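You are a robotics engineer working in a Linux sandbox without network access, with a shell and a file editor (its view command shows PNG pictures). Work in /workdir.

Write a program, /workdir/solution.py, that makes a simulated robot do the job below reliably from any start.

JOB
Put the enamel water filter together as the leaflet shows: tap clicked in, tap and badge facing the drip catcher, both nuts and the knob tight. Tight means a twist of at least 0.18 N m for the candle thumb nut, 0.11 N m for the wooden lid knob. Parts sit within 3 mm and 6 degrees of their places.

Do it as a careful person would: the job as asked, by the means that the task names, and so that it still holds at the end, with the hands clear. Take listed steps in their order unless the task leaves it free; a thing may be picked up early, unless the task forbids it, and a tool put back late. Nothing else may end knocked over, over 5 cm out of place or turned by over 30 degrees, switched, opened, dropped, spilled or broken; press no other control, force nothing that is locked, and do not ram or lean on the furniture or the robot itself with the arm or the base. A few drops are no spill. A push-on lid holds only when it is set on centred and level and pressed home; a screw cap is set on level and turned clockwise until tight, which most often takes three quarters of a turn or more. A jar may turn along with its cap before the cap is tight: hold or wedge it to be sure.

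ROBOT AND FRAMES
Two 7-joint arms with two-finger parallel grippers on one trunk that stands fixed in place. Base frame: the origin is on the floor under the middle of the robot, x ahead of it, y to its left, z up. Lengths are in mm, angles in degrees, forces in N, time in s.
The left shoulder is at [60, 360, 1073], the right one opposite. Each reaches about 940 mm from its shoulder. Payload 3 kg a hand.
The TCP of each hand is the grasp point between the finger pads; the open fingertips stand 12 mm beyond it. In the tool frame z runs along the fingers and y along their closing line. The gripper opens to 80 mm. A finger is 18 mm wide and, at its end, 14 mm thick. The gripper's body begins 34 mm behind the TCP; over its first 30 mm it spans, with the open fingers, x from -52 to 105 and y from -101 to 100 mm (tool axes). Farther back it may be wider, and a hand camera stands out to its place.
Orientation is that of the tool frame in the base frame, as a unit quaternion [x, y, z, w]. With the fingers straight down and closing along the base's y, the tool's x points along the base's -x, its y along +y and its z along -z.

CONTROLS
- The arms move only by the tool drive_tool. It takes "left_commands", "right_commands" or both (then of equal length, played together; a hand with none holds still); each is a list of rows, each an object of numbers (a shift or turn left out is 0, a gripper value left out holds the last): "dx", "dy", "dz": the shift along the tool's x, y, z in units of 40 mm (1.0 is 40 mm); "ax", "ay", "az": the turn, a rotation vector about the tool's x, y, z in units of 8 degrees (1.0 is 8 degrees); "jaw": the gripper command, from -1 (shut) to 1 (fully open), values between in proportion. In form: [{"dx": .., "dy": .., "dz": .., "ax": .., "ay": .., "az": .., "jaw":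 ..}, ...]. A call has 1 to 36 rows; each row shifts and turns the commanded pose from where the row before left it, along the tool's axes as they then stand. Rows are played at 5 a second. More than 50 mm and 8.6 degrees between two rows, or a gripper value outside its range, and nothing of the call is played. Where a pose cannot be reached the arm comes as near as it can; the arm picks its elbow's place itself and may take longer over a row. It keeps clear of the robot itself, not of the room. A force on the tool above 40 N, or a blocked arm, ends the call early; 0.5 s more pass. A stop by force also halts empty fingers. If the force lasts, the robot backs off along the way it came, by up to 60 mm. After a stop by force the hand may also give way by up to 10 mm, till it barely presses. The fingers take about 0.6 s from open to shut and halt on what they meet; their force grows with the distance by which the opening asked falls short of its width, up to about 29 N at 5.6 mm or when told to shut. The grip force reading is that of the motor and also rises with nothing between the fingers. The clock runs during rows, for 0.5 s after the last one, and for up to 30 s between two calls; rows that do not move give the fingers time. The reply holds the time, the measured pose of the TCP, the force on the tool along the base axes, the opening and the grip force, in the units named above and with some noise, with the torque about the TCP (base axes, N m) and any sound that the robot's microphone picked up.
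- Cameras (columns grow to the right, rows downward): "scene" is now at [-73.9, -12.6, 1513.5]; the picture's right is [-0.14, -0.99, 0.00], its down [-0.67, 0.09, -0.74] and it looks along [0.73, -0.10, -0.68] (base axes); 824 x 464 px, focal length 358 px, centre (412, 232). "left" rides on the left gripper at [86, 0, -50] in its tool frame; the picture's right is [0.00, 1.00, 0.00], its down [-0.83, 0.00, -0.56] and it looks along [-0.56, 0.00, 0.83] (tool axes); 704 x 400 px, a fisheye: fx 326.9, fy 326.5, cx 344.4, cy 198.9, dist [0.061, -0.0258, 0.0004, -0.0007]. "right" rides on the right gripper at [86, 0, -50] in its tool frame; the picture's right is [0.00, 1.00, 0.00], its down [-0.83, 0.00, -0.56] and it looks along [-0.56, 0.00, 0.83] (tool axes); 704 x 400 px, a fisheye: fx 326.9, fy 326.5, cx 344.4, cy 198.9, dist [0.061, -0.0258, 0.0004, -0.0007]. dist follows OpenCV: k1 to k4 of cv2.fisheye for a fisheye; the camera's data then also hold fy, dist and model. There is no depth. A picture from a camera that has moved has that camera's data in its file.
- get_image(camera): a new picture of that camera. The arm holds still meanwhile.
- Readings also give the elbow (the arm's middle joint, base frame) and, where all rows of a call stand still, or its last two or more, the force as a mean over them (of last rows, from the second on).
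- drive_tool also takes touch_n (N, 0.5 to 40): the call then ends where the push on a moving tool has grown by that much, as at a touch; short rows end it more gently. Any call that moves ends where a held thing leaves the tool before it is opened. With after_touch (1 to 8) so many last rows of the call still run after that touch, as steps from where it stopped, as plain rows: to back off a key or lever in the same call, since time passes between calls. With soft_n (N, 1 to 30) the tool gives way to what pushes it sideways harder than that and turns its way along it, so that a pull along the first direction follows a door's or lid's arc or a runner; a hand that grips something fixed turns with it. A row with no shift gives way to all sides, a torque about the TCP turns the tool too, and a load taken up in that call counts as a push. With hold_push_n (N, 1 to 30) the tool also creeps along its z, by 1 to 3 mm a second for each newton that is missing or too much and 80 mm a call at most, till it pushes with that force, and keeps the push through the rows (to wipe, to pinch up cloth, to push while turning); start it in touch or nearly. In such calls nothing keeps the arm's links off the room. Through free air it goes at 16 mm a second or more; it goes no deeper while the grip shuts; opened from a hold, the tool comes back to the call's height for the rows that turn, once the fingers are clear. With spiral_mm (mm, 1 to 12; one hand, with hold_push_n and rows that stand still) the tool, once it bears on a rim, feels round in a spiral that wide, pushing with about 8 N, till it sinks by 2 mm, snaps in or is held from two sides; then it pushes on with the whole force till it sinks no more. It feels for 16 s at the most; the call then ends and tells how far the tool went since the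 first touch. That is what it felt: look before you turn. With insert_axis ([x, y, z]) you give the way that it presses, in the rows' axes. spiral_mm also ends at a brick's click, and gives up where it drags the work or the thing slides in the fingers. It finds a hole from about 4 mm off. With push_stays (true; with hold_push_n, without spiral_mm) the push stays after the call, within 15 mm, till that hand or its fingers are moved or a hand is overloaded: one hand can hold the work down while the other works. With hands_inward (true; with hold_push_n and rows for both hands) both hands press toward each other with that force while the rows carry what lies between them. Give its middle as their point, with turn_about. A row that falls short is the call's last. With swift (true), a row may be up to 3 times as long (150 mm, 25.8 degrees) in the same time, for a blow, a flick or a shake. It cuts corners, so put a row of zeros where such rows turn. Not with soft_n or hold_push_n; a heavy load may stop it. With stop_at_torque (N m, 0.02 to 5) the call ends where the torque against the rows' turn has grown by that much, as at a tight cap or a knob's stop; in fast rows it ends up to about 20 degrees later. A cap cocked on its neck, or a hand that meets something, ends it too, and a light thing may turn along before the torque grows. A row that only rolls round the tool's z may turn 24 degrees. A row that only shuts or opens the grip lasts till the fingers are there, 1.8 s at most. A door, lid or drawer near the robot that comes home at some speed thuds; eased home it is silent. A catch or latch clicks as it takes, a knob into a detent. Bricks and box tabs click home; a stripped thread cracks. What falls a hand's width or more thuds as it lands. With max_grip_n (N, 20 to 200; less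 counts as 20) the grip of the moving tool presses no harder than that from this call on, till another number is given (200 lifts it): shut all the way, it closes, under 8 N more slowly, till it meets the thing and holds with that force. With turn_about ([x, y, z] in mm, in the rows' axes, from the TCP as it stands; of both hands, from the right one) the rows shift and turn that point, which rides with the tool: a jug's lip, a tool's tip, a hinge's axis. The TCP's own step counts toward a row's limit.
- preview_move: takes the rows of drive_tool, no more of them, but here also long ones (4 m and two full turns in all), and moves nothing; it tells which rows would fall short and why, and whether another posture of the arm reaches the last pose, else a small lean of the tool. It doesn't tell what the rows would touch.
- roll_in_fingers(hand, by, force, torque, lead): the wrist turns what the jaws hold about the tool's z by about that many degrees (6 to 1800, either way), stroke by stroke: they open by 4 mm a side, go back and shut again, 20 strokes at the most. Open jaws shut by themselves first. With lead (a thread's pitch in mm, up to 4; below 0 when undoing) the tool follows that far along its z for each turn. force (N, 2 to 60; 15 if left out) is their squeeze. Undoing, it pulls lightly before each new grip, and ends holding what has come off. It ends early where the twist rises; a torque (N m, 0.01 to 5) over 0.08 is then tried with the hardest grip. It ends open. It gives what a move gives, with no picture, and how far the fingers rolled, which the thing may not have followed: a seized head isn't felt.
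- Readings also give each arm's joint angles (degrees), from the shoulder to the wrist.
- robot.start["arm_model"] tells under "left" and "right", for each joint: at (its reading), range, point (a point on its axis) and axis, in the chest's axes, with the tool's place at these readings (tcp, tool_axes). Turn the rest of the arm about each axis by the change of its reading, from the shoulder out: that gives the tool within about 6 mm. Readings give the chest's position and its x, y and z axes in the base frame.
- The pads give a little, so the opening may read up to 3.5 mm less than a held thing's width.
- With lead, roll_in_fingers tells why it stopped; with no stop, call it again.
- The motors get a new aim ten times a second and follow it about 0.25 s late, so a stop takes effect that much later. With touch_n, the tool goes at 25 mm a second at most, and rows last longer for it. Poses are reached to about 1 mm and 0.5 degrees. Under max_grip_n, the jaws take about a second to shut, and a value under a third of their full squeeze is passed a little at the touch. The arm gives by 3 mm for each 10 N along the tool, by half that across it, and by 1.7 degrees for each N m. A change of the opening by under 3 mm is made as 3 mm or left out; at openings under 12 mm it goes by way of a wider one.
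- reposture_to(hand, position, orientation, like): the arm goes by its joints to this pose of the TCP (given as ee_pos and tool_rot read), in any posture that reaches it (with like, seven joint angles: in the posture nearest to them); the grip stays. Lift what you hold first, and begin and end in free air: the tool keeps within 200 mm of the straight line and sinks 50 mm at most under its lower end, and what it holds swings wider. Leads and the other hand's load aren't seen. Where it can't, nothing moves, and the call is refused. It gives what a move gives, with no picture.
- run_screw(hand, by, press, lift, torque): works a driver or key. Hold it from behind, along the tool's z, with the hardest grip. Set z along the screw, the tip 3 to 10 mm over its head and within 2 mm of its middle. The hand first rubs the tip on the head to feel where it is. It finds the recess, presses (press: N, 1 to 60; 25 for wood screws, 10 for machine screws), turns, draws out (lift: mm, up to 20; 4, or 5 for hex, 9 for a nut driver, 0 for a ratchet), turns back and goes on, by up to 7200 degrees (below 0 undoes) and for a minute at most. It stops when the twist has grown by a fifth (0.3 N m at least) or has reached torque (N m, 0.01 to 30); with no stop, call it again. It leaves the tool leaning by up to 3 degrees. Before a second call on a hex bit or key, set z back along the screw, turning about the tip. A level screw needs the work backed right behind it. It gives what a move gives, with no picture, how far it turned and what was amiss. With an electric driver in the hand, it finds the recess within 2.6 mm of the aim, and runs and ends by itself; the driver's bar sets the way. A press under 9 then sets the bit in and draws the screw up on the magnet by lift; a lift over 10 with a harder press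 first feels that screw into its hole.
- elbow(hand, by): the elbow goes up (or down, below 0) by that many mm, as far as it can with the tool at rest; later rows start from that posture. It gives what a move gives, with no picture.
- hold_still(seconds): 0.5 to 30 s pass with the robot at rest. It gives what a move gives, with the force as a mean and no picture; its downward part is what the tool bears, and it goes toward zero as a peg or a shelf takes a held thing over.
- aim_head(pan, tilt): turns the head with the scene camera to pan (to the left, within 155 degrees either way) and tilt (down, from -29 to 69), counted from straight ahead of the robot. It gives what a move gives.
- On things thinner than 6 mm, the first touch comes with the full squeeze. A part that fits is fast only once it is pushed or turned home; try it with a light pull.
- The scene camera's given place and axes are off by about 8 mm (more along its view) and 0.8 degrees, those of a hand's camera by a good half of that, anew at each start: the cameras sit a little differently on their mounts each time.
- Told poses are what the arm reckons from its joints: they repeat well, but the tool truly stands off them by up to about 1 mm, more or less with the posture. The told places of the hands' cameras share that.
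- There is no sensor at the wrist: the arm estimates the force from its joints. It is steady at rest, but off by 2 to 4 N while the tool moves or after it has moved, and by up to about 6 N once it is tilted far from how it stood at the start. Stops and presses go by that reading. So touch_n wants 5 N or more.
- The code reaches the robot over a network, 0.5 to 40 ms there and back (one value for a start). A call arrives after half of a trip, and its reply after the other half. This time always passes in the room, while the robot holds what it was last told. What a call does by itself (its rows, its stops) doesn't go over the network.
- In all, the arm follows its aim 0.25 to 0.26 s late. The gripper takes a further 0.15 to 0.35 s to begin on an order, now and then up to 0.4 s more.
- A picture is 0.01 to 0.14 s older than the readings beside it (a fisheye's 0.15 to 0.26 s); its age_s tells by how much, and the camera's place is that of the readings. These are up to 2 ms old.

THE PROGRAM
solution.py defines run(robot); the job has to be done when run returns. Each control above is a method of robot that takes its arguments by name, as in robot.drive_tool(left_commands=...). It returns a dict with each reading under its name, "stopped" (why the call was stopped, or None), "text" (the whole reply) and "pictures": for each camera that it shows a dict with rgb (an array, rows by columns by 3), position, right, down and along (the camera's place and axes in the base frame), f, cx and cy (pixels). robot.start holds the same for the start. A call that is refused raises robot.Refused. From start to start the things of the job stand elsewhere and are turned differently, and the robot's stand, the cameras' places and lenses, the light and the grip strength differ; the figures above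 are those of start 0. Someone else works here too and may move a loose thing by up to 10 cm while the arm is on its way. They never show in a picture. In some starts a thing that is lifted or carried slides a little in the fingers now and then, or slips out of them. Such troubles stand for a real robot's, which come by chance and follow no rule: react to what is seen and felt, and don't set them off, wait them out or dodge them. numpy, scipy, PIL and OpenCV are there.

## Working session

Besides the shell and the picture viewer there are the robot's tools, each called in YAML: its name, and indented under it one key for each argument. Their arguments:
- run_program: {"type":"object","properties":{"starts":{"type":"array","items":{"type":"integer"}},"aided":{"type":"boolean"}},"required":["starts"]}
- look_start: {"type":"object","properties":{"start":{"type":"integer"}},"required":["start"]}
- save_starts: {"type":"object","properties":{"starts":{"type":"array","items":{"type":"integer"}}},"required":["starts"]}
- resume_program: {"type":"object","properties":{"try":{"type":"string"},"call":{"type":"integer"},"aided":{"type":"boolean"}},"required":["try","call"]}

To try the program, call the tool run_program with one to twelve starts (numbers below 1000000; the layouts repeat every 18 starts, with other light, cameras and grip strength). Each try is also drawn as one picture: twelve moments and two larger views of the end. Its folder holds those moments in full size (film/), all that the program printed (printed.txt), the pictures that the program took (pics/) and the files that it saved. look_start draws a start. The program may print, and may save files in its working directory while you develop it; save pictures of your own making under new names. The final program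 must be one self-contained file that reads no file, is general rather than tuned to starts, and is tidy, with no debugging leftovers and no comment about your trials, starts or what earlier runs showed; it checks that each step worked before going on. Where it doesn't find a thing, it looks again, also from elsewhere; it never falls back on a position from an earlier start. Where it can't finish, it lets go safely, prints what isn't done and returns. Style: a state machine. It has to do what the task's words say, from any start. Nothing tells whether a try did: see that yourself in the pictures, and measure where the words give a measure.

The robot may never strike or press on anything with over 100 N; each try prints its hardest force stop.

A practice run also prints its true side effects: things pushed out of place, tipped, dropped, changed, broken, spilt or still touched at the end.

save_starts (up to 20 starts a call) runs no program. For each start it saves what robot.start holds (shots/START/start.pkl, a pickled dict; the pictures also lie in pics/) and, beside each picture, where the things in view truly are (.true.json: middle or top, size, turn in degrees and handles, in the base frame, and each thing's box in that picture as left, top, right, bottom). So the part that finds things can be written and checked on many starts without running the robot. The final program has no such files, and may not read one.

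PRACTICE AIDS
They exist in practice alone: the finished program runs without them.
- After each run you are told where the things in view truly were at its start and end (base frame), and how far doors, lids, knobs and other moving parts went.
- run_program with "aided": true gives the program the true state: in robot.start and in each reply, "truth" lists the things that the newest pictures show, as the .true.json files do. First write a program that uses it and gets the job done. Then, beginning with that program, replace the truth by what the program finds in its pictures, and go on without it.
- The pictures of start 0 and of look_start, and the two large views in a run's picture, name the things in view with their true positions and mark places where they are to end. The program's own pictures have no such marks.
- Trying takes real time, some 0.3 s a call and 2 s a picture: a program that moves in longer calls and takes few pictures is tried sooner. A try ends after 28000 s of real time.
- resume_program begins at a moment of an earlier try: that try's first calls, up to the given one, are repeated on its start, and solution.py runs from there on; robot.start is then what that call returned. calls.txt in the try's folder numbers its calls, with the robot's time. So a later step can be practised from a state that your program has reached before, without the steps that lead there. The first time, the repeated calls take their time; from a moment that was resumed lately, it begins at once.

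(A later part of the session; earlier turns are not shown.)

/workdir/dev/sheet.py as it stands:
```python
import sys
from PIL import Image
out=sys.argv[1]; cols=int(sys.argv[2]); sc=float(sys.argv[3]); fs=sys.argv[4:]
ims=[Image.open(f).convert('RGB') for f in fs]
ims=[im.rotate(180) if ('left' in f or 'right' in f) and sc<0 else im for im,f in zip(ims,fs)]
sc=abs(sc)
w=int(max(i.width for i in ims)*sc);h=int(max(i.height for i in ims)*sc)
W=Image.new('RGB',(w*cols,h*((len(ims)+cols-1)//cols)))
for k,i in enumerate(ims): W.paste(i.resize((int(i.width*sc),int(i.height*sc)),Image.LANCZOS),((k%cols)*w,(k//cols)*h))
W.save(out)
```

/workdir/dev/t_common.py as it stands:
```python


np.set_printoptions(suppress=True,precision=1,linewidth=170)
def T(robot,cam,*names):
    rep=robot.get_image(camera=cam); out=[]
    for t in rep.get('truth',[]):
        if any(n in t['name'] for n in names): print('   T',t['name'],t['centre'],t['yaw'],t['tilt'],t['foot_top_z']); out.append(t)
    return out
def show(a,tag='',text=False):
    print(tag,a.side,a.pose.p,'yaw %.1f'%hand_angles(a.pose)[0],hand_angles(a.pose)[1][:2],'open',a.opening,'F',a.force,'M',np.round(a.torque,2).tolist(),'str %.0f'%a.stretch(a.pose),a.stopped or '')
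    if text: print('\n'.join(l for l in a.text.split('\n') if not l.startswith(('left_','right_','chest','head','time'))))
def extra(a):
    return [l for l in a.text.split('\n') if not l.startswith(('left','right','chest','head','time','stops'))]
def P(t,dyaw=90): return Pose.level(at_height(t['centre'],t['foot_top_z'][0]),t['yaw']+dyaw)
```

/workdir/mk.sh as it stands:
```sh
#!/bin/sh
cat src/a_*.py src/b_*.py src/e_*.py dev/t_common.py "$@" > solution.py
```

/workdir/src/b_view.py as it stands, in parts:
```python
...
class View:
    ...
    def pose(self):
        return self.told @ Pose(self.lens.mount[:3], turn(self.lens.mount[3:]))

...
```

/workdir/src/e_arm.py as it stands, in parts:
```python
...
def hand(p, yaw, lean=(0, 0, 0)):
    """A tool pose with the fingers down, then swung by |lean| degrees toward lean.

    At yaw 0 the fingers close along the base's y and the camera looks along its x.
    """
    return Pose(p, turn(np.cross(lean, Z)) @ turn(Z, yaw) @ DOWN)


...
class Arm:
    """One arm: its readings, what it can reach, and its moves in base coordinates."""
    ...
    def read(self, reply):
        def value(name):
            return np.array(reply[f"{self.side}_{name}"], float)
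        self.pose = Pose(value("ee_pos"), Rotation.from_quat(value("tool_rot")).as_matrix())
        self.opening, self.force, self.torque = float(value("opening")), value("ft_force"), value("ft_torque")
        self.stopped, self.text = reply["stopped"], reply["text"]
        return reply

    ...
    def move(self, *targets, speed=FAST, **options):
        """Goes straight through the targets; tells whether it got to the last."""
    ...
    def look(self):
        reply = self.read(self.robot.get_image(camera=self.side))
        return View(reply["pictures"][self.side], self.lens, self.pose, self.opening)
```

View /workdir/pics/o.png

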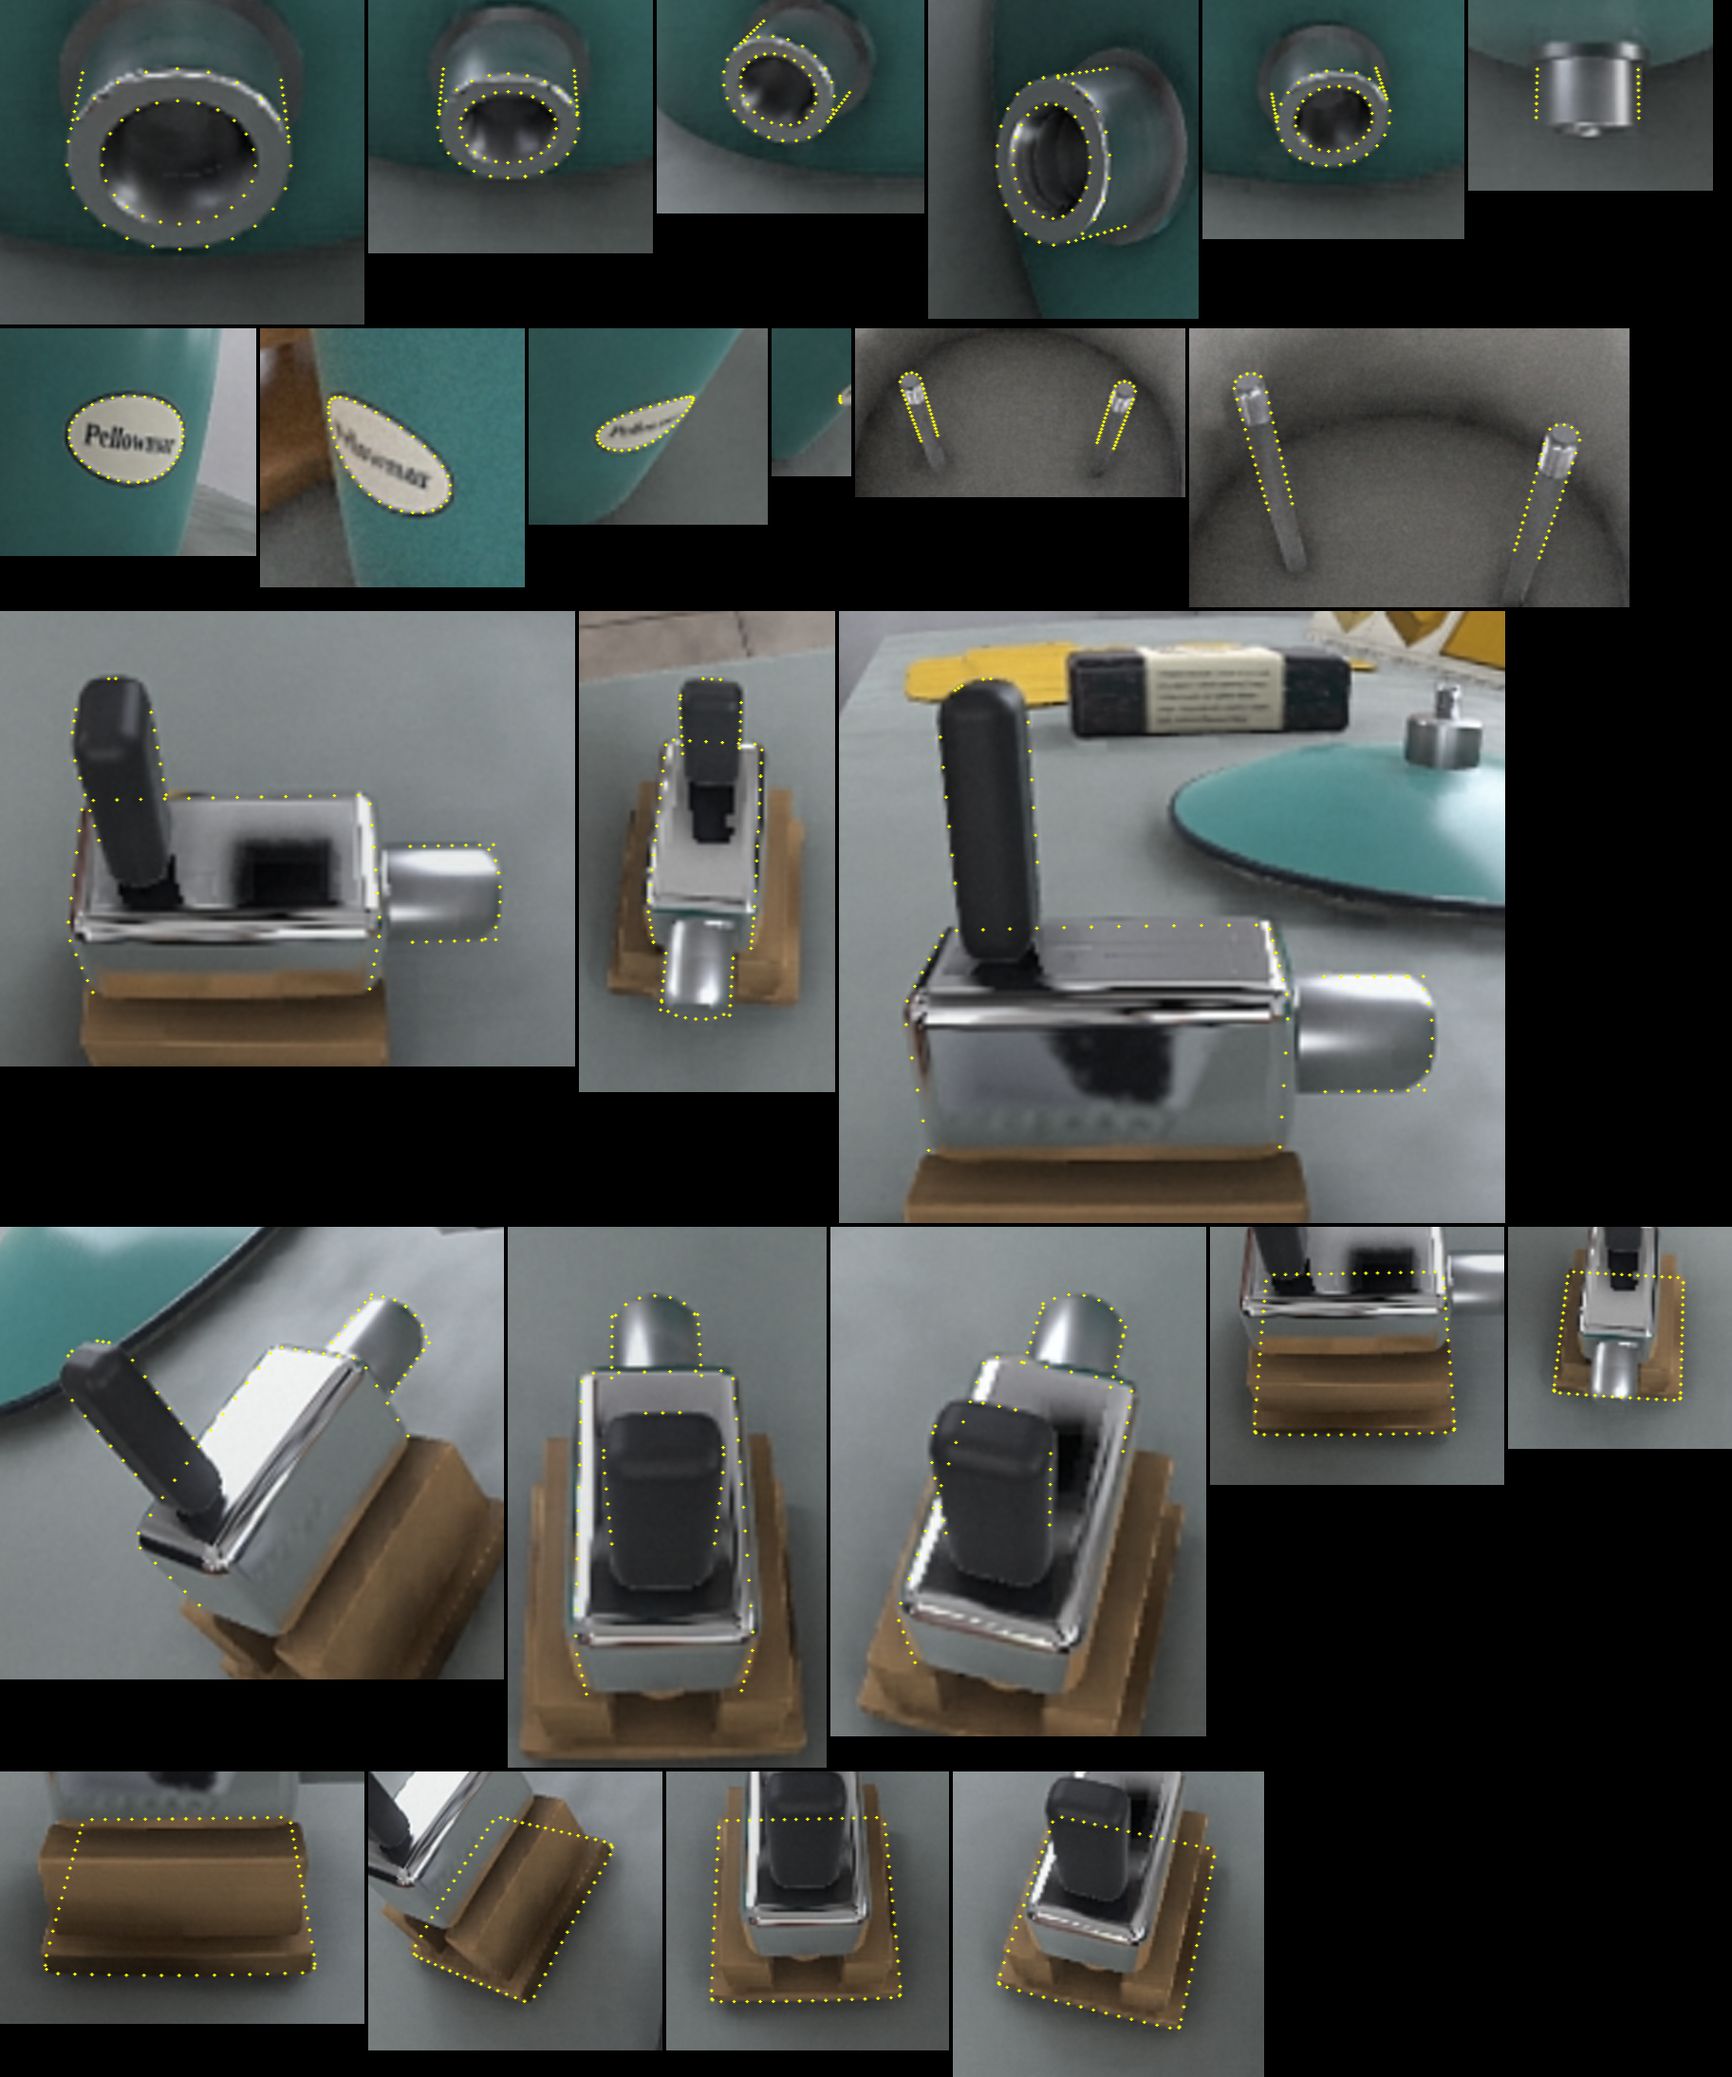

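```bash
cd /workdir; cat > dev/t13.py <<'EOF'
import pickle
def run(robot):
    L,R=Arm(robot,'left'),Arm(robot,'right')
    out=[]
    for a,s in ((L,1),(R,-1)): a.move(hand([580,s*500,1090],0))
    for a,s in ((L,1),(R,-1)):
        for p,yaw in (((580,500,1090),0),((700,480,980),-70),((700,120,980),70),((600,200,1090),0)):
            a.move(hand([p[0],s*p[1],p[2]],s*yaw)); rep=a.read(robot.get_image(camera=a.side))
            print(a.side,a.pose.p,rep[a.side+'_joint angles'],a.stopped)
            pic=rep['pictures'][a.side]
            out.append((a.side,{k:v for k,v in pic.items()},a.pose.p,a.pose.R,a.opening,rep['truth']))
        a.move(hand([580,s*500,1090],0))
    pickle.dump(out,open('survey.pkl','wb'))
EOF
./mk.sh dev/t13.py
```

```text
(no output)
```

run_program:
  starts: [0,1,2,3,4,5,6,7,8]
  aided: true

```text
start 0: the program crashed; ended at 6 s after 4 calls; force stops 0; side effects: none; picture: runs/029_start0/film.png
truly, at the start (base frame, mm): oak filter stand middle [812.0, -127.0, 767.0], turned -88.0 degrees; drip catcher middle [629.0, 91.0, 741.0], turned -79.0 degrees; enamel tank middle [853.0, 143.0, 790.0], turned -139.0 degrees; enamel top chamber middle [807.0, -337.0, 790.0], turned -89.0 degrees; candle seal middle [595.0, -37.0, 735.0], turned -99.0 degrees; filter candle middle [656.0, -389.0, 766.0], turned -82.0 degrees; candle seal middle [804.0, -525.0, 735.0], turned 121.0 degrees; filter candle middle [887.0, -560.0, 766.0], turned -118.0 degrees; enamel lid middle [816.0, 416.0, 755.0], turned 157.0 degrees; push-in tap middle [686.0, 185.0, 772.0], turned -109.0 degrees; candle thumb nut middle [608.0, -241.0, 737.0], turned -161.0 degrees; candle thumb nut middle [741.0, -558.0, 737.0], turned -172.0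 degrees; wooden lid knob middle [673.0, -605.0, 741.0], turned -35.0 degrees; tap rest middle [679.0, 188.0, 742.0], turned -109.0 degrees
truly, at the end (base frame, mm): oak filter stand middle [812.0, -127.0, 767.0], turned -88.0 degrees; drip catcher middle [629.0, 91.0, 741.0], turned -79.0 degrees; enamel tank middle [853.0, 143.0, 790.0], turned -139.0 degrees; enamel top chamber middle [807.0, -337.0, 790.0], turned -89.0 degrees; candle seal middle [595.0, -37.0, 735.0], turned -99.0 degrees; filter candle middle [656.0, -389.0, 766.0], turned -82.0 degrees; candle seal middle [804.0, -525.0, 735.0], turned 121.0 degrees; filter candle middle [887.0, -560.0, 766.0], turned -118.0 degrees; enamel lid middle [816.0, 416.0, 755.0], turned 157.0 degrees; push-in tap middle [686.0, 185.0, 772.0], turned -109.0 degrees; candle thumb nut middle [608.0, -241.0, 737.0], turned -161.0 degrees; candle thumb nut middle [741.0, -558.0, 737.0], turned -172.0 degrees; wooden lid knob middle [673.0, -605.0, 741.0], turned -35.0 degrees; bean packet middle [728.0, 640.0, 750.0], turned -6.0 degrees
Traceback (most recent call last):
  File "solution.py", line 500, in run
    a.move(hand([p[0],s*p[1],p[2]],s*yaw)); rep=a.read(robot.get_image(camera=a.side))
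                                                ~~~~~~^^^^^^^^^^^^^^^^^^^^^^^^^^^^^^^^
  File "solution.py", line 401, in read
    self.pose = Pose(value("ee_pos"), Rotation.from_quat(value("tool_rot")).as_matrix())
                     ~~~~~^^^^^^^^^^
  File "solution.py", line 400, in value
    return np.array(reply[f"{self.side}_{name}"], float)
                    ~~~~~^^^^^^^^^^^^^^^^^^^^^^^
KeyError: 'left_ee_pos'

start 1: the program crashed; ended at 5 s after 4 calls; force stops 0; side effects: none; picture: runs/029_start1/film.png
truly, at the start (base frame, mm): oak filter stand middle [769.0, 41.0, 767.0], turned -87.0 degrees; drip catcher middle [574.0, 310.0, 741.0], turned -89.0 degrees; enamel tank middle [818.0, 308.0, 790.0], turned -106.0 degrees; enamel top chamber middle [833.0, -172.0, 790.0], turned -92.0 degrees; candle seal middle [583.0, -61.0, 735.0], turned 13.0 degrees; filter candle middle [738.0, -372.0, 766.0], turned -11.0 degrees; candle seal middle [674.0, -234.0, 735.0], turned -14.0 degrees; filter candle middle [627.0, -134.0, 766.0], turned -55.0 degrees; enamel lid middle [745.0, 581.0, 755.0], turned 152.0 degrees; push-in tap middle [615.0, 412.0, 772.0], turned -104.0 degrees; candle thumb nut middle [585.0, 23.0, 737.0], turned -75.0 degrees; candle thumb nut middle [635.0, -373.0, 737.0], turned 100.0 degrees; wooden lid knob middle [866.0, -330.0, 741.0], turned 96.0 degrees; tap rest middle [607.0, 414.0, 742.0], turned -104.0 degrees
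truly, at the end (base frame, mm): oak filter stand middle [769.0, 41.0, 767.0], turned -87.0 degrees; drip catcher middle [574.0, 310.0, 741.0], turned -89.0 degrees; enamel tank middle [818.0, 308.0, 790.0], turned -106.0 degrees; enamel top chamber middle [833.0, -172.0, 790.0], turned -92.0 degrees; candle seal middle [583.0, -61.0, 735.0], turned 13.0 degrees; filter candle middle [738.0, -372.0, 766.0], turned -11.0 degrees; candle seal middle [674.0, -234.0, 735.0], turned -14.0 degrees; filter candle middle [627.0, -134.0, 766.0], turned -55.0 degrees; enamel lid middle [745.0, 581.0, 755.0], turned 152.0 degrees; push-in tap middle [615.0, 412.0, 772.0], turned -104.0 degrees; candle thumb nut middle [585.0, 23.0, 737.0], turned -75.0 degrees; candle thumb nut middle [635.0, -373.0, 737.0], turned 100.0 degrees; wooden lid knob middle [866.0, -330.0, 741.0], turned 96.0 degrees; tap rest middle [607.0, 414.0, 742.0], turned -104.0 degrees
Traceback (most recent call last):
  File "solution.py", line 500, in run
    a.move(hand([p[0],s*p[1],p[2]],s*yaw)); rep=a.read(robot.get_image(camera=a.side))
                                                ~~~~~~^^^^^^^^^^^^^^^^^^^^^^^^^^^^^^^^
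  File "solution.py", line 401, in read
    self.pose = Pose(value("ee_pos"), Rotation.from_quat(value("tool_rot")).as_matrix())
                     ~~~~~^^^^^^^^^^
  File "solution.py", line 400, in value
    return np.array(reply[f"{self.side}_{name}"], float)
                    ~~~~~^^^^^^^^^^^^^^^^^^^^^^^
KeyError: 'left_ee_pos'

start 2: the program crashed; ended at 5 s after 4 calls; force stops 0; side effects: none; picture: runs/029_start2/film.png
truly, at the start (base frame, mm): oak filter stand middle [791.0, 102.0, 767.0], turned -86.0 degrees; drip catcher middle [563.0, 249.0, 741.0], turned -82.0 degrees; enamel tank middle [886.0, 333.0, 790.0], turned -86.0 degrees; enamel top chamber middle [929.0, -167.0, 790.0], turned -32.0 degrees; candle seal middle [552.0, -81.0, 735.0], turned -156.0 degrees; filter candle middle [931.0, -332.0, 766.0], turned -50.0 degrees; candle seal middle [632.0, -358.0, 735.0], turned -169.0 degrees; filter candle middle [575.0, -230.0, 766.0], turned -107.0 degrees; enamel lid middle [827.0, 582.0, 755.0], turned 94.0 degrees; push-in tap middle [721.0, 326.0, 772.0], turned -127.0 degrees; candle thumb nut middle [591.0, 131.0, 737.0], turned 1.0 degrees; candle thumb nut middle [718.0, -118.0, 737.0], turned 2.0 degrees; wooden lid knob middle [774.0, -216.0, 741.0], turned -166.0 degrees; tap rest middle [714.0, 331.0, 742.0], turned -127.0 degrees
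truly, at the end (base frame, mm): oak filter stand middle [791.0, 102.0, 767.0], turned -86.0 degrees; drip catcher middle [563.0, 249.0, 741.0], turned -82.0 degrees; enamel tank middle [886.0, 333.0, 790.0], turned -86.0 degrees; enamel top chamber middle [929.0, -167.0, 790.0], turned -32.0 degrees; candle seal middle [552.0, -81.0, 735.0], turned -156.0 degrees; filter candle middle [931.0, -332.0, 766.0], turned -50.0 degrees; candle seal middle [632.0, -358.0, 735.0], turned -169.0 degrees; filter candle middle [575.0, -230.0, 766.0], turned -107.0 degrees; enamel lid middle [827.0, 582.0, 755.0], turned 94.0 degrees; push-in tap middle [721.0, 326.0, 772.0], turned -127.0 degrees; candle thumb nut middle [591.0, 131.0, 737.0], turned 1.0 degrees; candle thumb nut middle [718.0, -118.0, 737.0], turned 2.0 degrees; wooden lid knob middle [774.0, -216.0, 741.0], turned -166.0 degrees; tap rest middle [714.0, 331.0, 742.0], turned -127.0 degrees
Traceback (most recent call last):
  File "solution.py", line 500, in run
    a.move(hand([p[0],s*p[1],p[2]],s*yaw)); rep=a.read(robot.get_image(camera=a.side))
                                                ~~~~~~^^^^^^^^^^^^^^^^^^^^^^^^^^^^^^^^
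  File "solution.py", line 401, in read
    self.pose = Pose(value("ee_pos"), Rotation.from_quat(value("tool_rot")).as_matrix())
                     ~~~~~^^^^^^^^^^
  File "solution.py", line 400, in value
    return np.array(reply[f"{self.side}_{name}"], float)
                    ~~~~~^^^^^^^^^^^^^^^^^^^^^^^
KeyError: 'left_ee_pos'

start 3: the program crashed; ended at 5 s after 4 calls; force stops 0; side effects: none; picture: runs/029_start3/film.png
truly, at the start (base frame, mm): oak filter stand middle [749.0, -21.0, 767.0], turned -86.0 degrees; drip catcher middle [644.0, 161.0, 741.0], turned -108.0 degrees; enamel tank middle [867.0, 218.0, 790.0], turned -79.0 degrees; enamel top chamber middle [886.0, -240.0, 790.0], turned -1.0 degrees; candle seal middle [680.0, -347.0, 735.0], turned 58.0 degrees; filter candle middle [733.0, -210.0, 766.0], turned -129.0 degrees; candle seal middle [753.0, -481.0, 735.0], turned 164.0 degrees; filter candle middle [592.0, -249.0, 766.0], turned 36.0 degrees; enamel lid middle [799.0, 433.0, 755.0], turned 178.0 degrees; push-in tap middle [682.0, 292.0, 772.0], turned -95.0 degrees; candle thumb nut middle [619.0, -171.0, 737.0], turned -117.0 degrees; candle thumb nut middle [626.0, -448.0, 737.0], turned 77.0 degrees; wooden lid knob middle [755.0, -311.0, 741.0], turned 12.0 degrees; tap rest middle [674.0, 293.0, 742.0], turned -95.0 degrees
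truly, at the end (base frame, mm): oak filter stand middle [749.0, -21.0, 767.0], turned -86.0 degrees; drip catcher middle [644.0, 161.0, 741.0], turned -108.0 degrees; enamel tank middle [867.0, 218.0, 790.0], turned -79.0 degrees; enamel top chamber middle [886.0, -240.0, 790.0], turned -1.0 degrees; candle seal middle [680.0, -347.0, 735.0], turned 58.0 degrees; filter candle middle [733.0, -210.0, 766.0], turned -129.0 degrees; candle seal middle [753.0, -481.0, 735.0], turned 164.0 degrees; filter candle middle [592.0, -249.0, 766.0], turned 36.0 degrees; enamel lid middle [799.0, 433.0, 755.0], turned 178.0 degrees; push-in tap middle [682.0, 292.0, 772.0], turned -95.0 degrees; candle thumb nut middle [619.0, -171.0, 737.0], turned -117.0 degrees; candle thumb nut middle [626.0, -448.0, 737.0], turned 77.0 degrees; wooden lid knob middle [755.0, -311.0, 741.0], turned 12.0 degrees; tap rest middle [674.0, 293.0, 742.0], turned -95.0 degrees; bean packet middle [728.0, 740.0, 750.0], turned -6.0 degrees
Traceback (most recent call last):
  File "solution.py", line 500, in run
    a.move(hand([p[0],s*p[1],p[2]],s*yaw)); rep=a.read(robot.get_image(camera=a.side))
                                                ~~~~~~^^^^^^^^^^^^^^^^^^^^^^^^^^^^^^^^
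  File "solution.py", line 401, in read
    self.pose = Pose(value("ee_pos"), Rotation.from_quat(value("tool_rot")).as_matrix())
                     ~~~~~^^^^^^^^^^
  File "solution.py", line 400, in value
    return np.array(reply[f"{self.side}_{name}"], float)
                    ~~~~~^^^^^^^^^^^^^^^^^^^^^^^
KeyError: 'left_ee_pos'

start 4: the program crashed; ended at 5 s after 4 calls; force stops 0; side effects: none; picture: runs/029_start4/film.png
truly, at the start (base frame, mm): oak filter stand middle [776.0, -110.0, 767.0], turned -90.0 degrees; drip catcher middle [625.0, 61.0, 741.0], turned 67.0 degrees; enamel tank middle [876.0, 120.0, 790.0], turned -103.0 degrees; enamel top chamber middle [875.0, -346.0, 790.0], turned -160.0 degrees; candle seal middle [596.0, -253.0, 735.0], turned 95.0 degrees; filter candle middle [655.0, -370.0, 766.0], turned -133.0 degrees; candle seal middle [841.0, -493.0, 735.0], turned -144.0 degrees; filter candle middle [691.0, -502.0, 766.0], turned 140.0 degrees; enamel lid middle [722.0, 355.0, 755.0], turned -79.0 degrees; push-in tap middle [607.0, 177.0, 772.0], turned -112.0 degrees; candle thumb nut middle [591.0, -189.0, 737.0], turned 30.0 degrees; candle thumb nut middle [573.0, -468.0, 737.0], turned -126.0 degrees; wooden lid knob middle [613.0, -611.0, 741.0], turned -79.0 degrees; tap rest middle [600.0, 180.0, 742.0], turned -112.0 degrees
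truly, at the end (base frame, mm): oak filter stand middle [776.0, -110.0, 767.0], turned -90.0 degrees; drip catcher middle [625.0, 61.0, 741.0], turned 67.0 degrees; enamel tank middle [876.0, 120.0, 790.0], turned -103.0 degrees; enamel top chamber middle [875.0, -346.0, 790.0], turned -160.0 degrees; candle seal middle [596.0, -253.0, 735.0], turned 95.0 degrees; filter candle middle [655.0, -370.0, 766.0], turned -133.0 degrees; candle seal middle [841.0, -493.0, 735.0], turned -144.0 degrees; filter candle middle [691.0, -502.0, 766.0], turned 140.0 degrees; enamel lid middle [722.0, 355.0, 755.0], turned -79.0 degrees; push-in tap middle [607.0, 177.0, 772.0], turned -112.0 degrees; candle thumb nut middle [591.0, -189.0, 737.0], turned 30.0 degrees; candle thumb nut middle [573.0, -468.0, 737.0], turned -126.0 degrees; wooden lid knob middle [613.0, -611.0, 741.0], turned -79.0 degrees; bean packet middle [728.0, 640.0, 750.0], turned -6.0 degrees
Traceback (most recent call last):
  File "solution.py", line 500, in run
    a.move(hand([p[0],s*p[1],p[2]],s*yaw)); rep=a.read(robot.get_image(camera=a.side))
                                                ~~~~~~^^^^^^^^^^^^^^^^^^^^^^^^^^^^^^^^
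  File "solution.py", line 401, in read
    self.pose = Pose(value("ee_pos"), Rotation.from_quat(value("tool_rot")).as_matrix())
                     ~~~~~^^^^^^^^^^
  File "solution.py", line 400, in value
    return np.array(reply[f"{self.side}_{name}"], float)
                    ~~~~~^^^^^^^^^^^^^^^^^^^^^^^
KeyError: 'left_ee_pos'

start 5: the program crashed; ended at 6 s after 4 calls; force stops 0; side effects: none; picture: runs/029_start5/film.png
truly, at the start (base frame, mm): oak filter stand middle [776.0, 90.0, 767.0], turned -90.0 degrees; drip catcher middle [608.0, 270.0, 741.0], turned 20.0 degrees; enamel tank middle [803.0, 307.0, 790.0], turned -92.0 degrees; enamel top chamber middle [889.0, -171.0, 790.0], turned -21.0 degrees; candle seal middle [651.0, -84.0, 735.0], turned -33.0 degrees; filter candle middle [582.0, -45.0, 766.0], turned -119.0 degrees; candle seal middle [583.0, 157.0, 735.0], turned 59.0 degrees; filter candle middle [628.0, -154.0, 766.0], turned -41.0 degrees; enamel lid middle [801.0, 549.0, 755.0], turned -135.0 degrees; push-in tap middle [624.0, 451.0, 772.0], turned -92.0 degrees; candle thumb nut middle [728.0, -194.0, 737.0], turned 9.0 degrees; candle thumb nut middle [617.0, -340.0, 737.0], turned -172.0 degrees; wooden lid knob middle [691.0, -311.0, 741.0], turned 60.0 degrees; tap rest middle [616.0, 451.0, 742.0], turned -92.0 degrees
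truly, at the end (base frame, mm): oak filter stand middle [776.0, 90.0, 767.0], turned -90.0 degrees; drip catcher middle [608.0, 270.0, 741.0], turned 20.0 degrees; enamel tank middle [803.0, 307.0, 790.0], turned -92.0 degrees; enamel top chamber middle [889.0, -171.0, 790.0], turned -21.0 degrees; candle seal middle [651.0, -84.0, 735.0], turned -33.0 degrees; filter candle middle [582.0, -45.0, 766.0], turned -119.0 degrees; candle seal middle [583.0, 157.0, 735.0], turned 59.0 degrees; filter candle middle [628.0, -154.0, 766.0], turned -41.0 degrees; enamel lid middle [801.0, 549.0, 755.0], turned -135.0 degrees; push-in tap middle [624.0, 451.0, 772.0], turned -92.0 degrees; candle thumb nut middle [728.0, -194.0, 737.0], turned 9.0 degrees; candle thumb nut middle [617.0, -340.0, 737.0], turned -172.0 degrees; wooden lid knob middle [691.0, -311.0, 741.0], turned 60.0 degrees; tap rest middle [616.0, 451.0, 742.0], turned -92.0 degrees
Traceback (most recent call last):
  File "solution.py", line 500, in run
    a.move(hand([p[0],s*p[1],p[2]],s*yaw)); rep=a.read(robot.get_image(camera=a.side))
                                                ~~~~~~^^^^^^^^^^^^^^^^^^^^^^^^^^^^^^^^
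  File "solution.py", line 401, in read
    self.pose = Pose(value("ee_pos"), Rotation.from_quat(value("tool_rot")).as_matrix())
                     ~~~~~^^^^^^^^^^
  File "solution.py", line 400, in value
    return np.array(reply[f"{self.side}_{name}"], float)
                    ~~~~~^^^^^^^^^^^^^^^^^^^^^^^
KeyError: 'left_ee_pos'

start 6: the program crashed; ended at 5 s after 4 calls; force stops 0; side effects: none; picture: runs/029_start6/film.png
truly, at the start (base frame, mm): oak filter stand middle [740.0, -28.0, 767.0], turned -88.0 degrees; drip catcher middle [601.0, 232.0, 741.0], turned -86.0 degrees; enamel tank middle [865.0, 210.0, 790.0], turned -83.0 degrees; enamel top chamber middle [850.0, -284.0, 790.0], turned -152.0 degrees; candle seal middle [653.0, -296.0, 735.0], turned -96.0 degrees; filter candle middle [587.0, -467.0, 766.0], turned -152.0 degrees; candle seal middle [582.0, -176.0, 735.0], turned -58.0 degrees; filter candle middle [644.0, -238.0, 766.0], turned -172.0 degrees; enamel lid middle [728.0, 513.0, 755.0], turned 140.0 degrees; push-in tap middle [690.0, 333.0, 772.0], turned -59.0 degrees; candle thumb nut middle [573.0, -238.0, 737.0], turned -45.0 degrees; candle thumb nut middle [693.0, -387.0, 737.0], turned -96.0 degrees; wooden lid knob middle [561.0, -66.0, 741.0], turned 89.0 degrees; tap rest middle [684.0, 329.0, 742.0], turned -59.0 degrees
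truly, at the end (base frame, mm): oak filter stand middle [740.0, -28.0, 767.0], turned -88.0 degrees; drip catcher middle [601.0, 232.0, 741.0], turned -86.0 degrees; enamel tank middle [865.0, 210.0, 790.0], turned -83.0 degrees; enamel top chamber middle [850.0, -284.0, 790.0], turned -152.0 degrees; candle seal middle [653.0, -296.0, 735.0], turned -96.0 degrees; filter candle middle [587.0, -467.0, 766.0], turned -152.0 degrees; candle seal middle [582.0, -176.0, 735.0], turned -58.0 degrees; filter candle middle [644.0, -238.0, 766.0], turned -172.0 degrees; enamel lid middle [728.0, 513.0, 755.0], turned 140.0 degrees; push-in tap middle [690.0, 333.0, 772.0], turned -59.0 degrees; candle thumb nut middle [573.0, -238.0, 737.0], turned -45.0 degrees; candle thumb nut middle [693.0, -387.0, 737.0], turned -96.0 degrees; wooden lid knob middle [561.0, -66.0, 741.0], turned 89.0 degrees; tap rest middle [684.0, 329.0, 742.0], turned -59.0 degrees; bean packet middle [728.0, 740.0, 750.0], turned -6.0 degrees
Traceback (most recent call last):
  File "solution.py", line 500, in run
    a.move(hand([p[0],s*p[1],p[2]],s*yaw)); rep=a.read(robot.get_image(camera=a.side))
                                                ~~~~~~^^^^^^^^^^^^^^^^^^^^^^^^^^^^^^^^
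  File "solution.py", line 401, in read
    self.pose = Pose(value("ee_pos"), Rotation.from_quat(value("tool_rot")).as_matrix())
                     ~~~~~^^^^^^^^^^
  File "solution.py", line 400, in value
    return np.array(reply[f"{self.side}_{name}"], float)
                    ~~~~~^^^^^^^^^^^^^^^^^^^^^^^
KeyError: 'left_ee_pos'

start 7: the program crashed; ended at 5 s after 4 calls; force stops 0; side effects: none; picture: runs/029_start7/film.png
truly, at the start (base frame, mm): oak filter stand middle [820.0, 33.0, 767.0], turned -94.0 degrees; drip catcher middle [687.0, 280.0, 741.0], turned -136.0 degrees; enamel tank middle [839.0, 280.0, 790.0], turned -91.0 degrees; enamel top chamber middle [816.0, -210.0, 790.0], turned -87.0 degrees; candle seal middle [571.0, -114.0, 735.0], turned 109.0 degrees; filter candle middle [654.0, -122.0, 766.0], turned -153.0 degrees; candle seal middle [854.0, -342.0, 735.0], turned -156.0 degrees; filter candle middle [648.0, -346.0, 766.0], turned 51.0 degrees; enamel lid middle [824.0, 542.0, 755.0], turned -45.0 degrees; push-in tap middle [695.0, 371.0, 772.0], turned -81.0 degrees; candle thumb nut middle [628.0, 8.0, 737.0], turned -14.0 degrees; candle thumb nut middle [648.0, -280.0, 737.0], turned -67.0 degrees; wooden lid knob middle [665.0, -412.0, 741.0], turned 74.0 degrees; tap rest middle [687.0, 370.0, 742.0], turned -81.0 degrees
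truly, at the end (base frame, mm): oak filter stand middle [820.0, 33.0, 767.0], turned -94.0 degrees; drip catcher middle [687.0, 280.0, 741.0], turned -136.0 degrees; enamel tank middle [839.0, 280.0, 790.0], turned -91.0 degrees; enamel top chamber middle [816.0, -210.0, 790.0], turned -87.0 degrees; candle seal middle [571.0, -114.0, 735.0], turned 109.0 degrees; filter candle middle [654.0, -122.0, 766.0], turned -153.0 degrees; candle seal middle [854.0, -342.0, 735.0], turned -156.0 degrees; filter candle middle [648.0, -346.0, 766.0], turned 51.0 degrees; enamel lid middle [824.0, 542.0, 755.0], turned -45.0 degrees; push-in tap middle [695.0, 371.0, 772.0], turned -81.0 degrees; candle thumb nut middle [628.0, 8.0, 737.0], turned -14.0 degrees; candle thumb nut middle [648.0, -280.0, 737.0], turned -67.0 degrees; wooden lid knob middle [665.0, -412.0, 741.0], turned 74.0 degrees; tap rest middle [687.0, 370.0, 742.0], turned -81.0 degrees
Traceback (most recent call last):
  File "solution.py", line 500, in run
    a.move(hand([p[0],s*p[1],p[2]],s*yaw)); rep=a.read(robot.get_image(camera=a.side))
                                                ~~~~~~^^^^^^^^^^^^^^^^^^^^^^^^^^^^^^^^
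  File "solution.py", line 401, in read
    self.pose = Pose(value("ee_pos"), Rotation.from_quat(value("tool_rot")).as_matrix())
                     ~~~~~^^^^^^^^^^
  File "solution.py", line 400, in value
    return np.array(reply[f"{self.side}_{name}"], float)
                    ~~~~~^^^^^^^^^^^^^^^^^^^^^^^
KeyError: 'left_ee_pos'

start 8: the program crashed; ended at 6 s after 4 calls; force stops 0; side effects: none; picture: runs/029_start8/film.png
truly, at the start (base frame, mm): oak filter stand middle [839.0, -13.0, 767.0], turned -89.0 degrees; drip catcher middle [606.0, 187.0, 741.0], turned 172.0 degrees; enamel tank middle [774.0, 247.0, 790.0], turned -88.0 degrees; enamel top chamber middle [823.0, -265.0, 790.0], turned 14.0 degrees; candle seal middle [612.0, 67.0, 735.0], turned 45.0 degrees; filter candle middle [575.0, -214.0, 766.0], turned -79.0 degrees; candle seal middle [677.0, -346.0, 735.0], turned -164.0 degrees; filter candle middle [762.0, -420.0, 766.0], turned 123.0 degrees; enamel lid middle [795.0, 502.0, 755.0], turned 156.0 degrees; push-in tap middle [615.0, 327.0, 772.0], turned -55.0 degrees; candle thumb nut middle [570.0, -293.0, 737.0], turned 125.0 degrees; candle thumb nut middle [774.0, -519.0, 737.0], turned -26.0 degrees; wooden lid knob middle [612.0, -123.0, 741.0], turned -91.0 degrees; tap rest middle [609.0, 322.0, 742.0], turned -55.0 degrees
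truly, at the end (base frame, mm): oak filter stand middle [839.0, -13.0, 767.0], turned -89.0 degrees; drip catcher middle [606.0, 187.0, 741.0], turned 172.0 degrees; enamel tank middle [774.0, 247.0, 790.0], turned -88.0 degrees; enamel top chamber middle [823.0, -265.0, 790.0], turned 14.0 degrees; candle seal middle [612.0, 67.0, 735.0], turned 45.0 degrees; filter candle middle [575.0, -214.0, 766.0], turned -79.0 degrees; candle seal middle [677.0, -346.0, 735.0], turned -164.0 degrees; filter candle middle [762.0, -420.0, 766.0], turned 123.0 degrees; enamel lid middle [795.0, 502.0, 755.0], turned 156.0 degrees; push-in tap middle [615.0, 327.0, 772.0], turned -55.0 degrees; candle thumb nut middle [570.0, -293.0, 737.0], turned 125.0 degrees; candle thumb nut middle [774.0, -519.0, 737.0], turned -26.0 degrees; wooden lid knob middle [612.0, -123.0, 741.0], turned -91.0 degrees; tap rest middle [609.0, 322.0, 742.0], turned -55.0 degrees; bean packet middle [728.0, 740.0, 750.0], turned -6.0 degrees
Traceback (most recent call last):
  File "solution.py", line 500, in run
    a.move(hand([p[0],s*p[1],p[2]],s*yaw)); rep=a.read(robot.get_image(camera=a.side))
                                                ~~~~~~^^^^^^^^^^^^^^^^^^^^^^^^^^^^^^^^
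  File "solution.py", line 401, in read
    self.pose = Pose(value("ee_pos"), Rotation.from_quat(value("tool_rot")).as_matrix())
                     ~~~~~^^^^^^^^^^
  File "solution.py", line 400, in value
    return np.array(reply[f"{self.side}_{name}"], float)
                    ~~~~~^^^^^^^^^^^^^^^^^^^^^^^
KeyError: 'left_ee_pos'
```

```bash
cd /workdir; ls runs | tail -10; ls runs/029_start0; cat runs/029_start0/printed.txt; df -h . | tail -1
```

```text
028_start3
029_start0
029_start1
029_start2
029_start3
029_start4
029_start5
029_start6
029_start7
029_start8
calls.txt
film
film.png
pics
printed.txt
solution.py
Traceback (most recent call last):
  File "solution.py", line 500, in run
    a.move(hand([p[0],s*p[1],p[2]],s*yaw)); rep=a.read(robot.get_image(camera=a.side))
                                                ~~~~~~^^^^^^^^^^^^^^^^^^^^^^^^^^^^^^^^
  File "solution.py", line 401, in read
    self.pose = Pose(value("ee_pos"), Rotation.from_quat(value("tool_rot")).as_matrix())
                     ~~~~~^^^^^^^^^^
  File "solution.py", line 400, in value
    return np.array(reply[f"{self.side}_{name}"], float)
                    ~~~~~^^^^^^^^^^^^^^^^^^^^^^^
KeyError: 'left_ee_pos'
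/dev/vda        252G  1.8G   80G   3% /
```

```bash
cd /workdir; python3 - <<'EOF'
s=open('src/e_arm.py').read()
s=s.replace("reply = self.read(self.robot.get_image(camera=self.side))","reply = self.robot.get_image(camera=self.side)")
open('src/e_arm.py','w').write(s)
s=open('dev/t13.py').read()
s=s.replace("rep=a.read(robot.get_image(camera=a.side))","r=robot.hold_still(seconds=0.5); a.read(r); rep=robot.get_image(camera=a.side)").replace("rep[a.side+'_joint angles']","r[a.side+'_joint angles']")
open('dev/t13.py','w').write(s)
EOF
./mk.sh dev/t13.py
```

```text
(no output)
```

run_program:
  starts: [15]
  aided: true

```text
start 15: the program ran to its end; ended at 39 s after 28 calls; force stops 0; side effects: none; picture: runs/030_start15/film.png
truly, at the start (base frame, mm): oak filter stand middle [764.0, 96.0, 767.0], turned -86.0 degrees; drip catcher middle [577.0, 307.0, 741.0], turned 125.0 degrees; enamel tank middle [757.0, 343.0, 790.0], turned 86.0 degrees; enamel top chamber middle [916.0, -125.0, 790.0], turned 6.0 degrees; candle seal middle [679.0, -96.0, 735.0], turned -44.0 degrees; filter candle middle [698.0, -395.0, 766.0], turned -87.0 degrees; candle seal middle [577.0, 49.0, 735.0], turned 52.0 degrees; filter candle middle [694.0, -174.0, 766.0], turned -140.0 degrees; enamel lid middle [728.0, 617.0, 755.0], turned 52.0 degrees; push-in tap middle [605.0, 423.0, 772.0], turned -61.0 degrees; candle thumb nut middle [576.0, 151.0, 737.0], turned -167.0 degrees; candle thumb nut middle [574.0, -325.0, 737.0], turned -51.0 degrees; wooden lid knob middle [834.0, -328.0, 741.0], turned -4.0 degrees; tap rest middle [598.0, 419.0, 742.0], turned -61.0 degrees
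truly, at the end (base frame, mm): oak filter stand middle [764.0, 96.0, 767.0], turned -86.0 degrees; drip catcher middle [577.0, 307.0, 741.0], turned 125.0 degrees; enamel tank middle [757.0, 343.0, 790.0], turned 86.0 degrees; enamel top chamber middle [916.0, -125.0, 790.0], turned 6.0 degrees; candle seal middle [679.0, -96.0, 735.0], turned -44.0 degrees; filter candle middle [698.0, -395.0, 766.0], turned -87.0 degrees; candle seal middle [577.0, 49.0, 735.0], turned 52.0 degrees; filter candle middle [694.0, -174.0, 766.0], turned -140.0 degrees; enamel lid middle [728.0, 617.0, 755.0], turned 52.0 degrees; push-in tap middle [605.0, 423.0, 772.0], turned -61.0 degrees; candle thumb nut middle [576.0, 151.0, 737.0], turned -167.0 degrees; candle thumb nut middle [574.0, -325.0, 737.0], turned -51.0 degrees; wooden lid knob middle [834.0, -328.0, 741.0], turned -4.0 degrees; tap rest middle [598.0, 419.0, 742.0], turned -61.0 degrees
left [ 579.   500.2 1089.3] [-6.5, -2.5, -8.5, 118.7, -0.4, 63.7, -14.8] None
left [699.7 480.2 980.2] [-9.0, 22.7, -1.9, 101.1, 0.9, 56.2, -81.2] None
left [699.9 120.  980.1] [30.0, 29.0, -11.3, 92.0, 6.5, 59.8, 86.9] None
left [ 600.   200.4 1090. ] [22.7, 1.8, -6.4, 113.5, 0.5, 64.6, 16.1] None
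right [ 579.8 -500.1 1089.7] [-5.2, -2.4, -9.7, 118.5, -0.5, 63.8, -14.8] None
right [ 700.1 -479.6  980. ] [-8.0, 22.8, -2.9, 101.1, 1.5, 56.3, -81.6] None
right [ 699.8 -119.7  980.3] [30.9, 29.1, -12.4, 91.8, 7.0, 60.0, 86.2] None
right [ 599.9 -199.7 1089.9] [23.9, 1.9, -7.5, 113.4, 0.3, 64.8, 16.4] None
```

```bash
cd /workdir/runs/030_start15; ls . pics; python3 ../../dev/sheet.py /workdir/pics/o.png 3 -0.9 pics/0[0-9][1-9]_*.png pics/0[1-9]0_*.png
```

```text
.:
calls.txt
film
film.png
pics
printed.txt
solution.py
survey.pkl

pics:
000_left.json
000_left.png
000_right.json
000_right.png
000_scene.json
000_scene.png
006_left.json
006_left.png
009_left.json
009_left.png
013_left.json
013_left.png
016_left.json
016_left.png
021_right.json
021_right.png
025_right.json
025_right.png
029_right.json
029_right.png
032_right.json
032_right.pngTraceback (most recent call last):
  File "/workdir/runs/030_start15/../../dev/sheet.py", line 4, in <module>
    ims=[Image.open(f).convert('RGB') for f in fs]
         ~~~~~~~~~~^^^
    fp = builtins.open(filename, "rb")
FileNotFoundError: [Errno 2] No such file or directory: 'pics/0[1-9]0_*.png'
```

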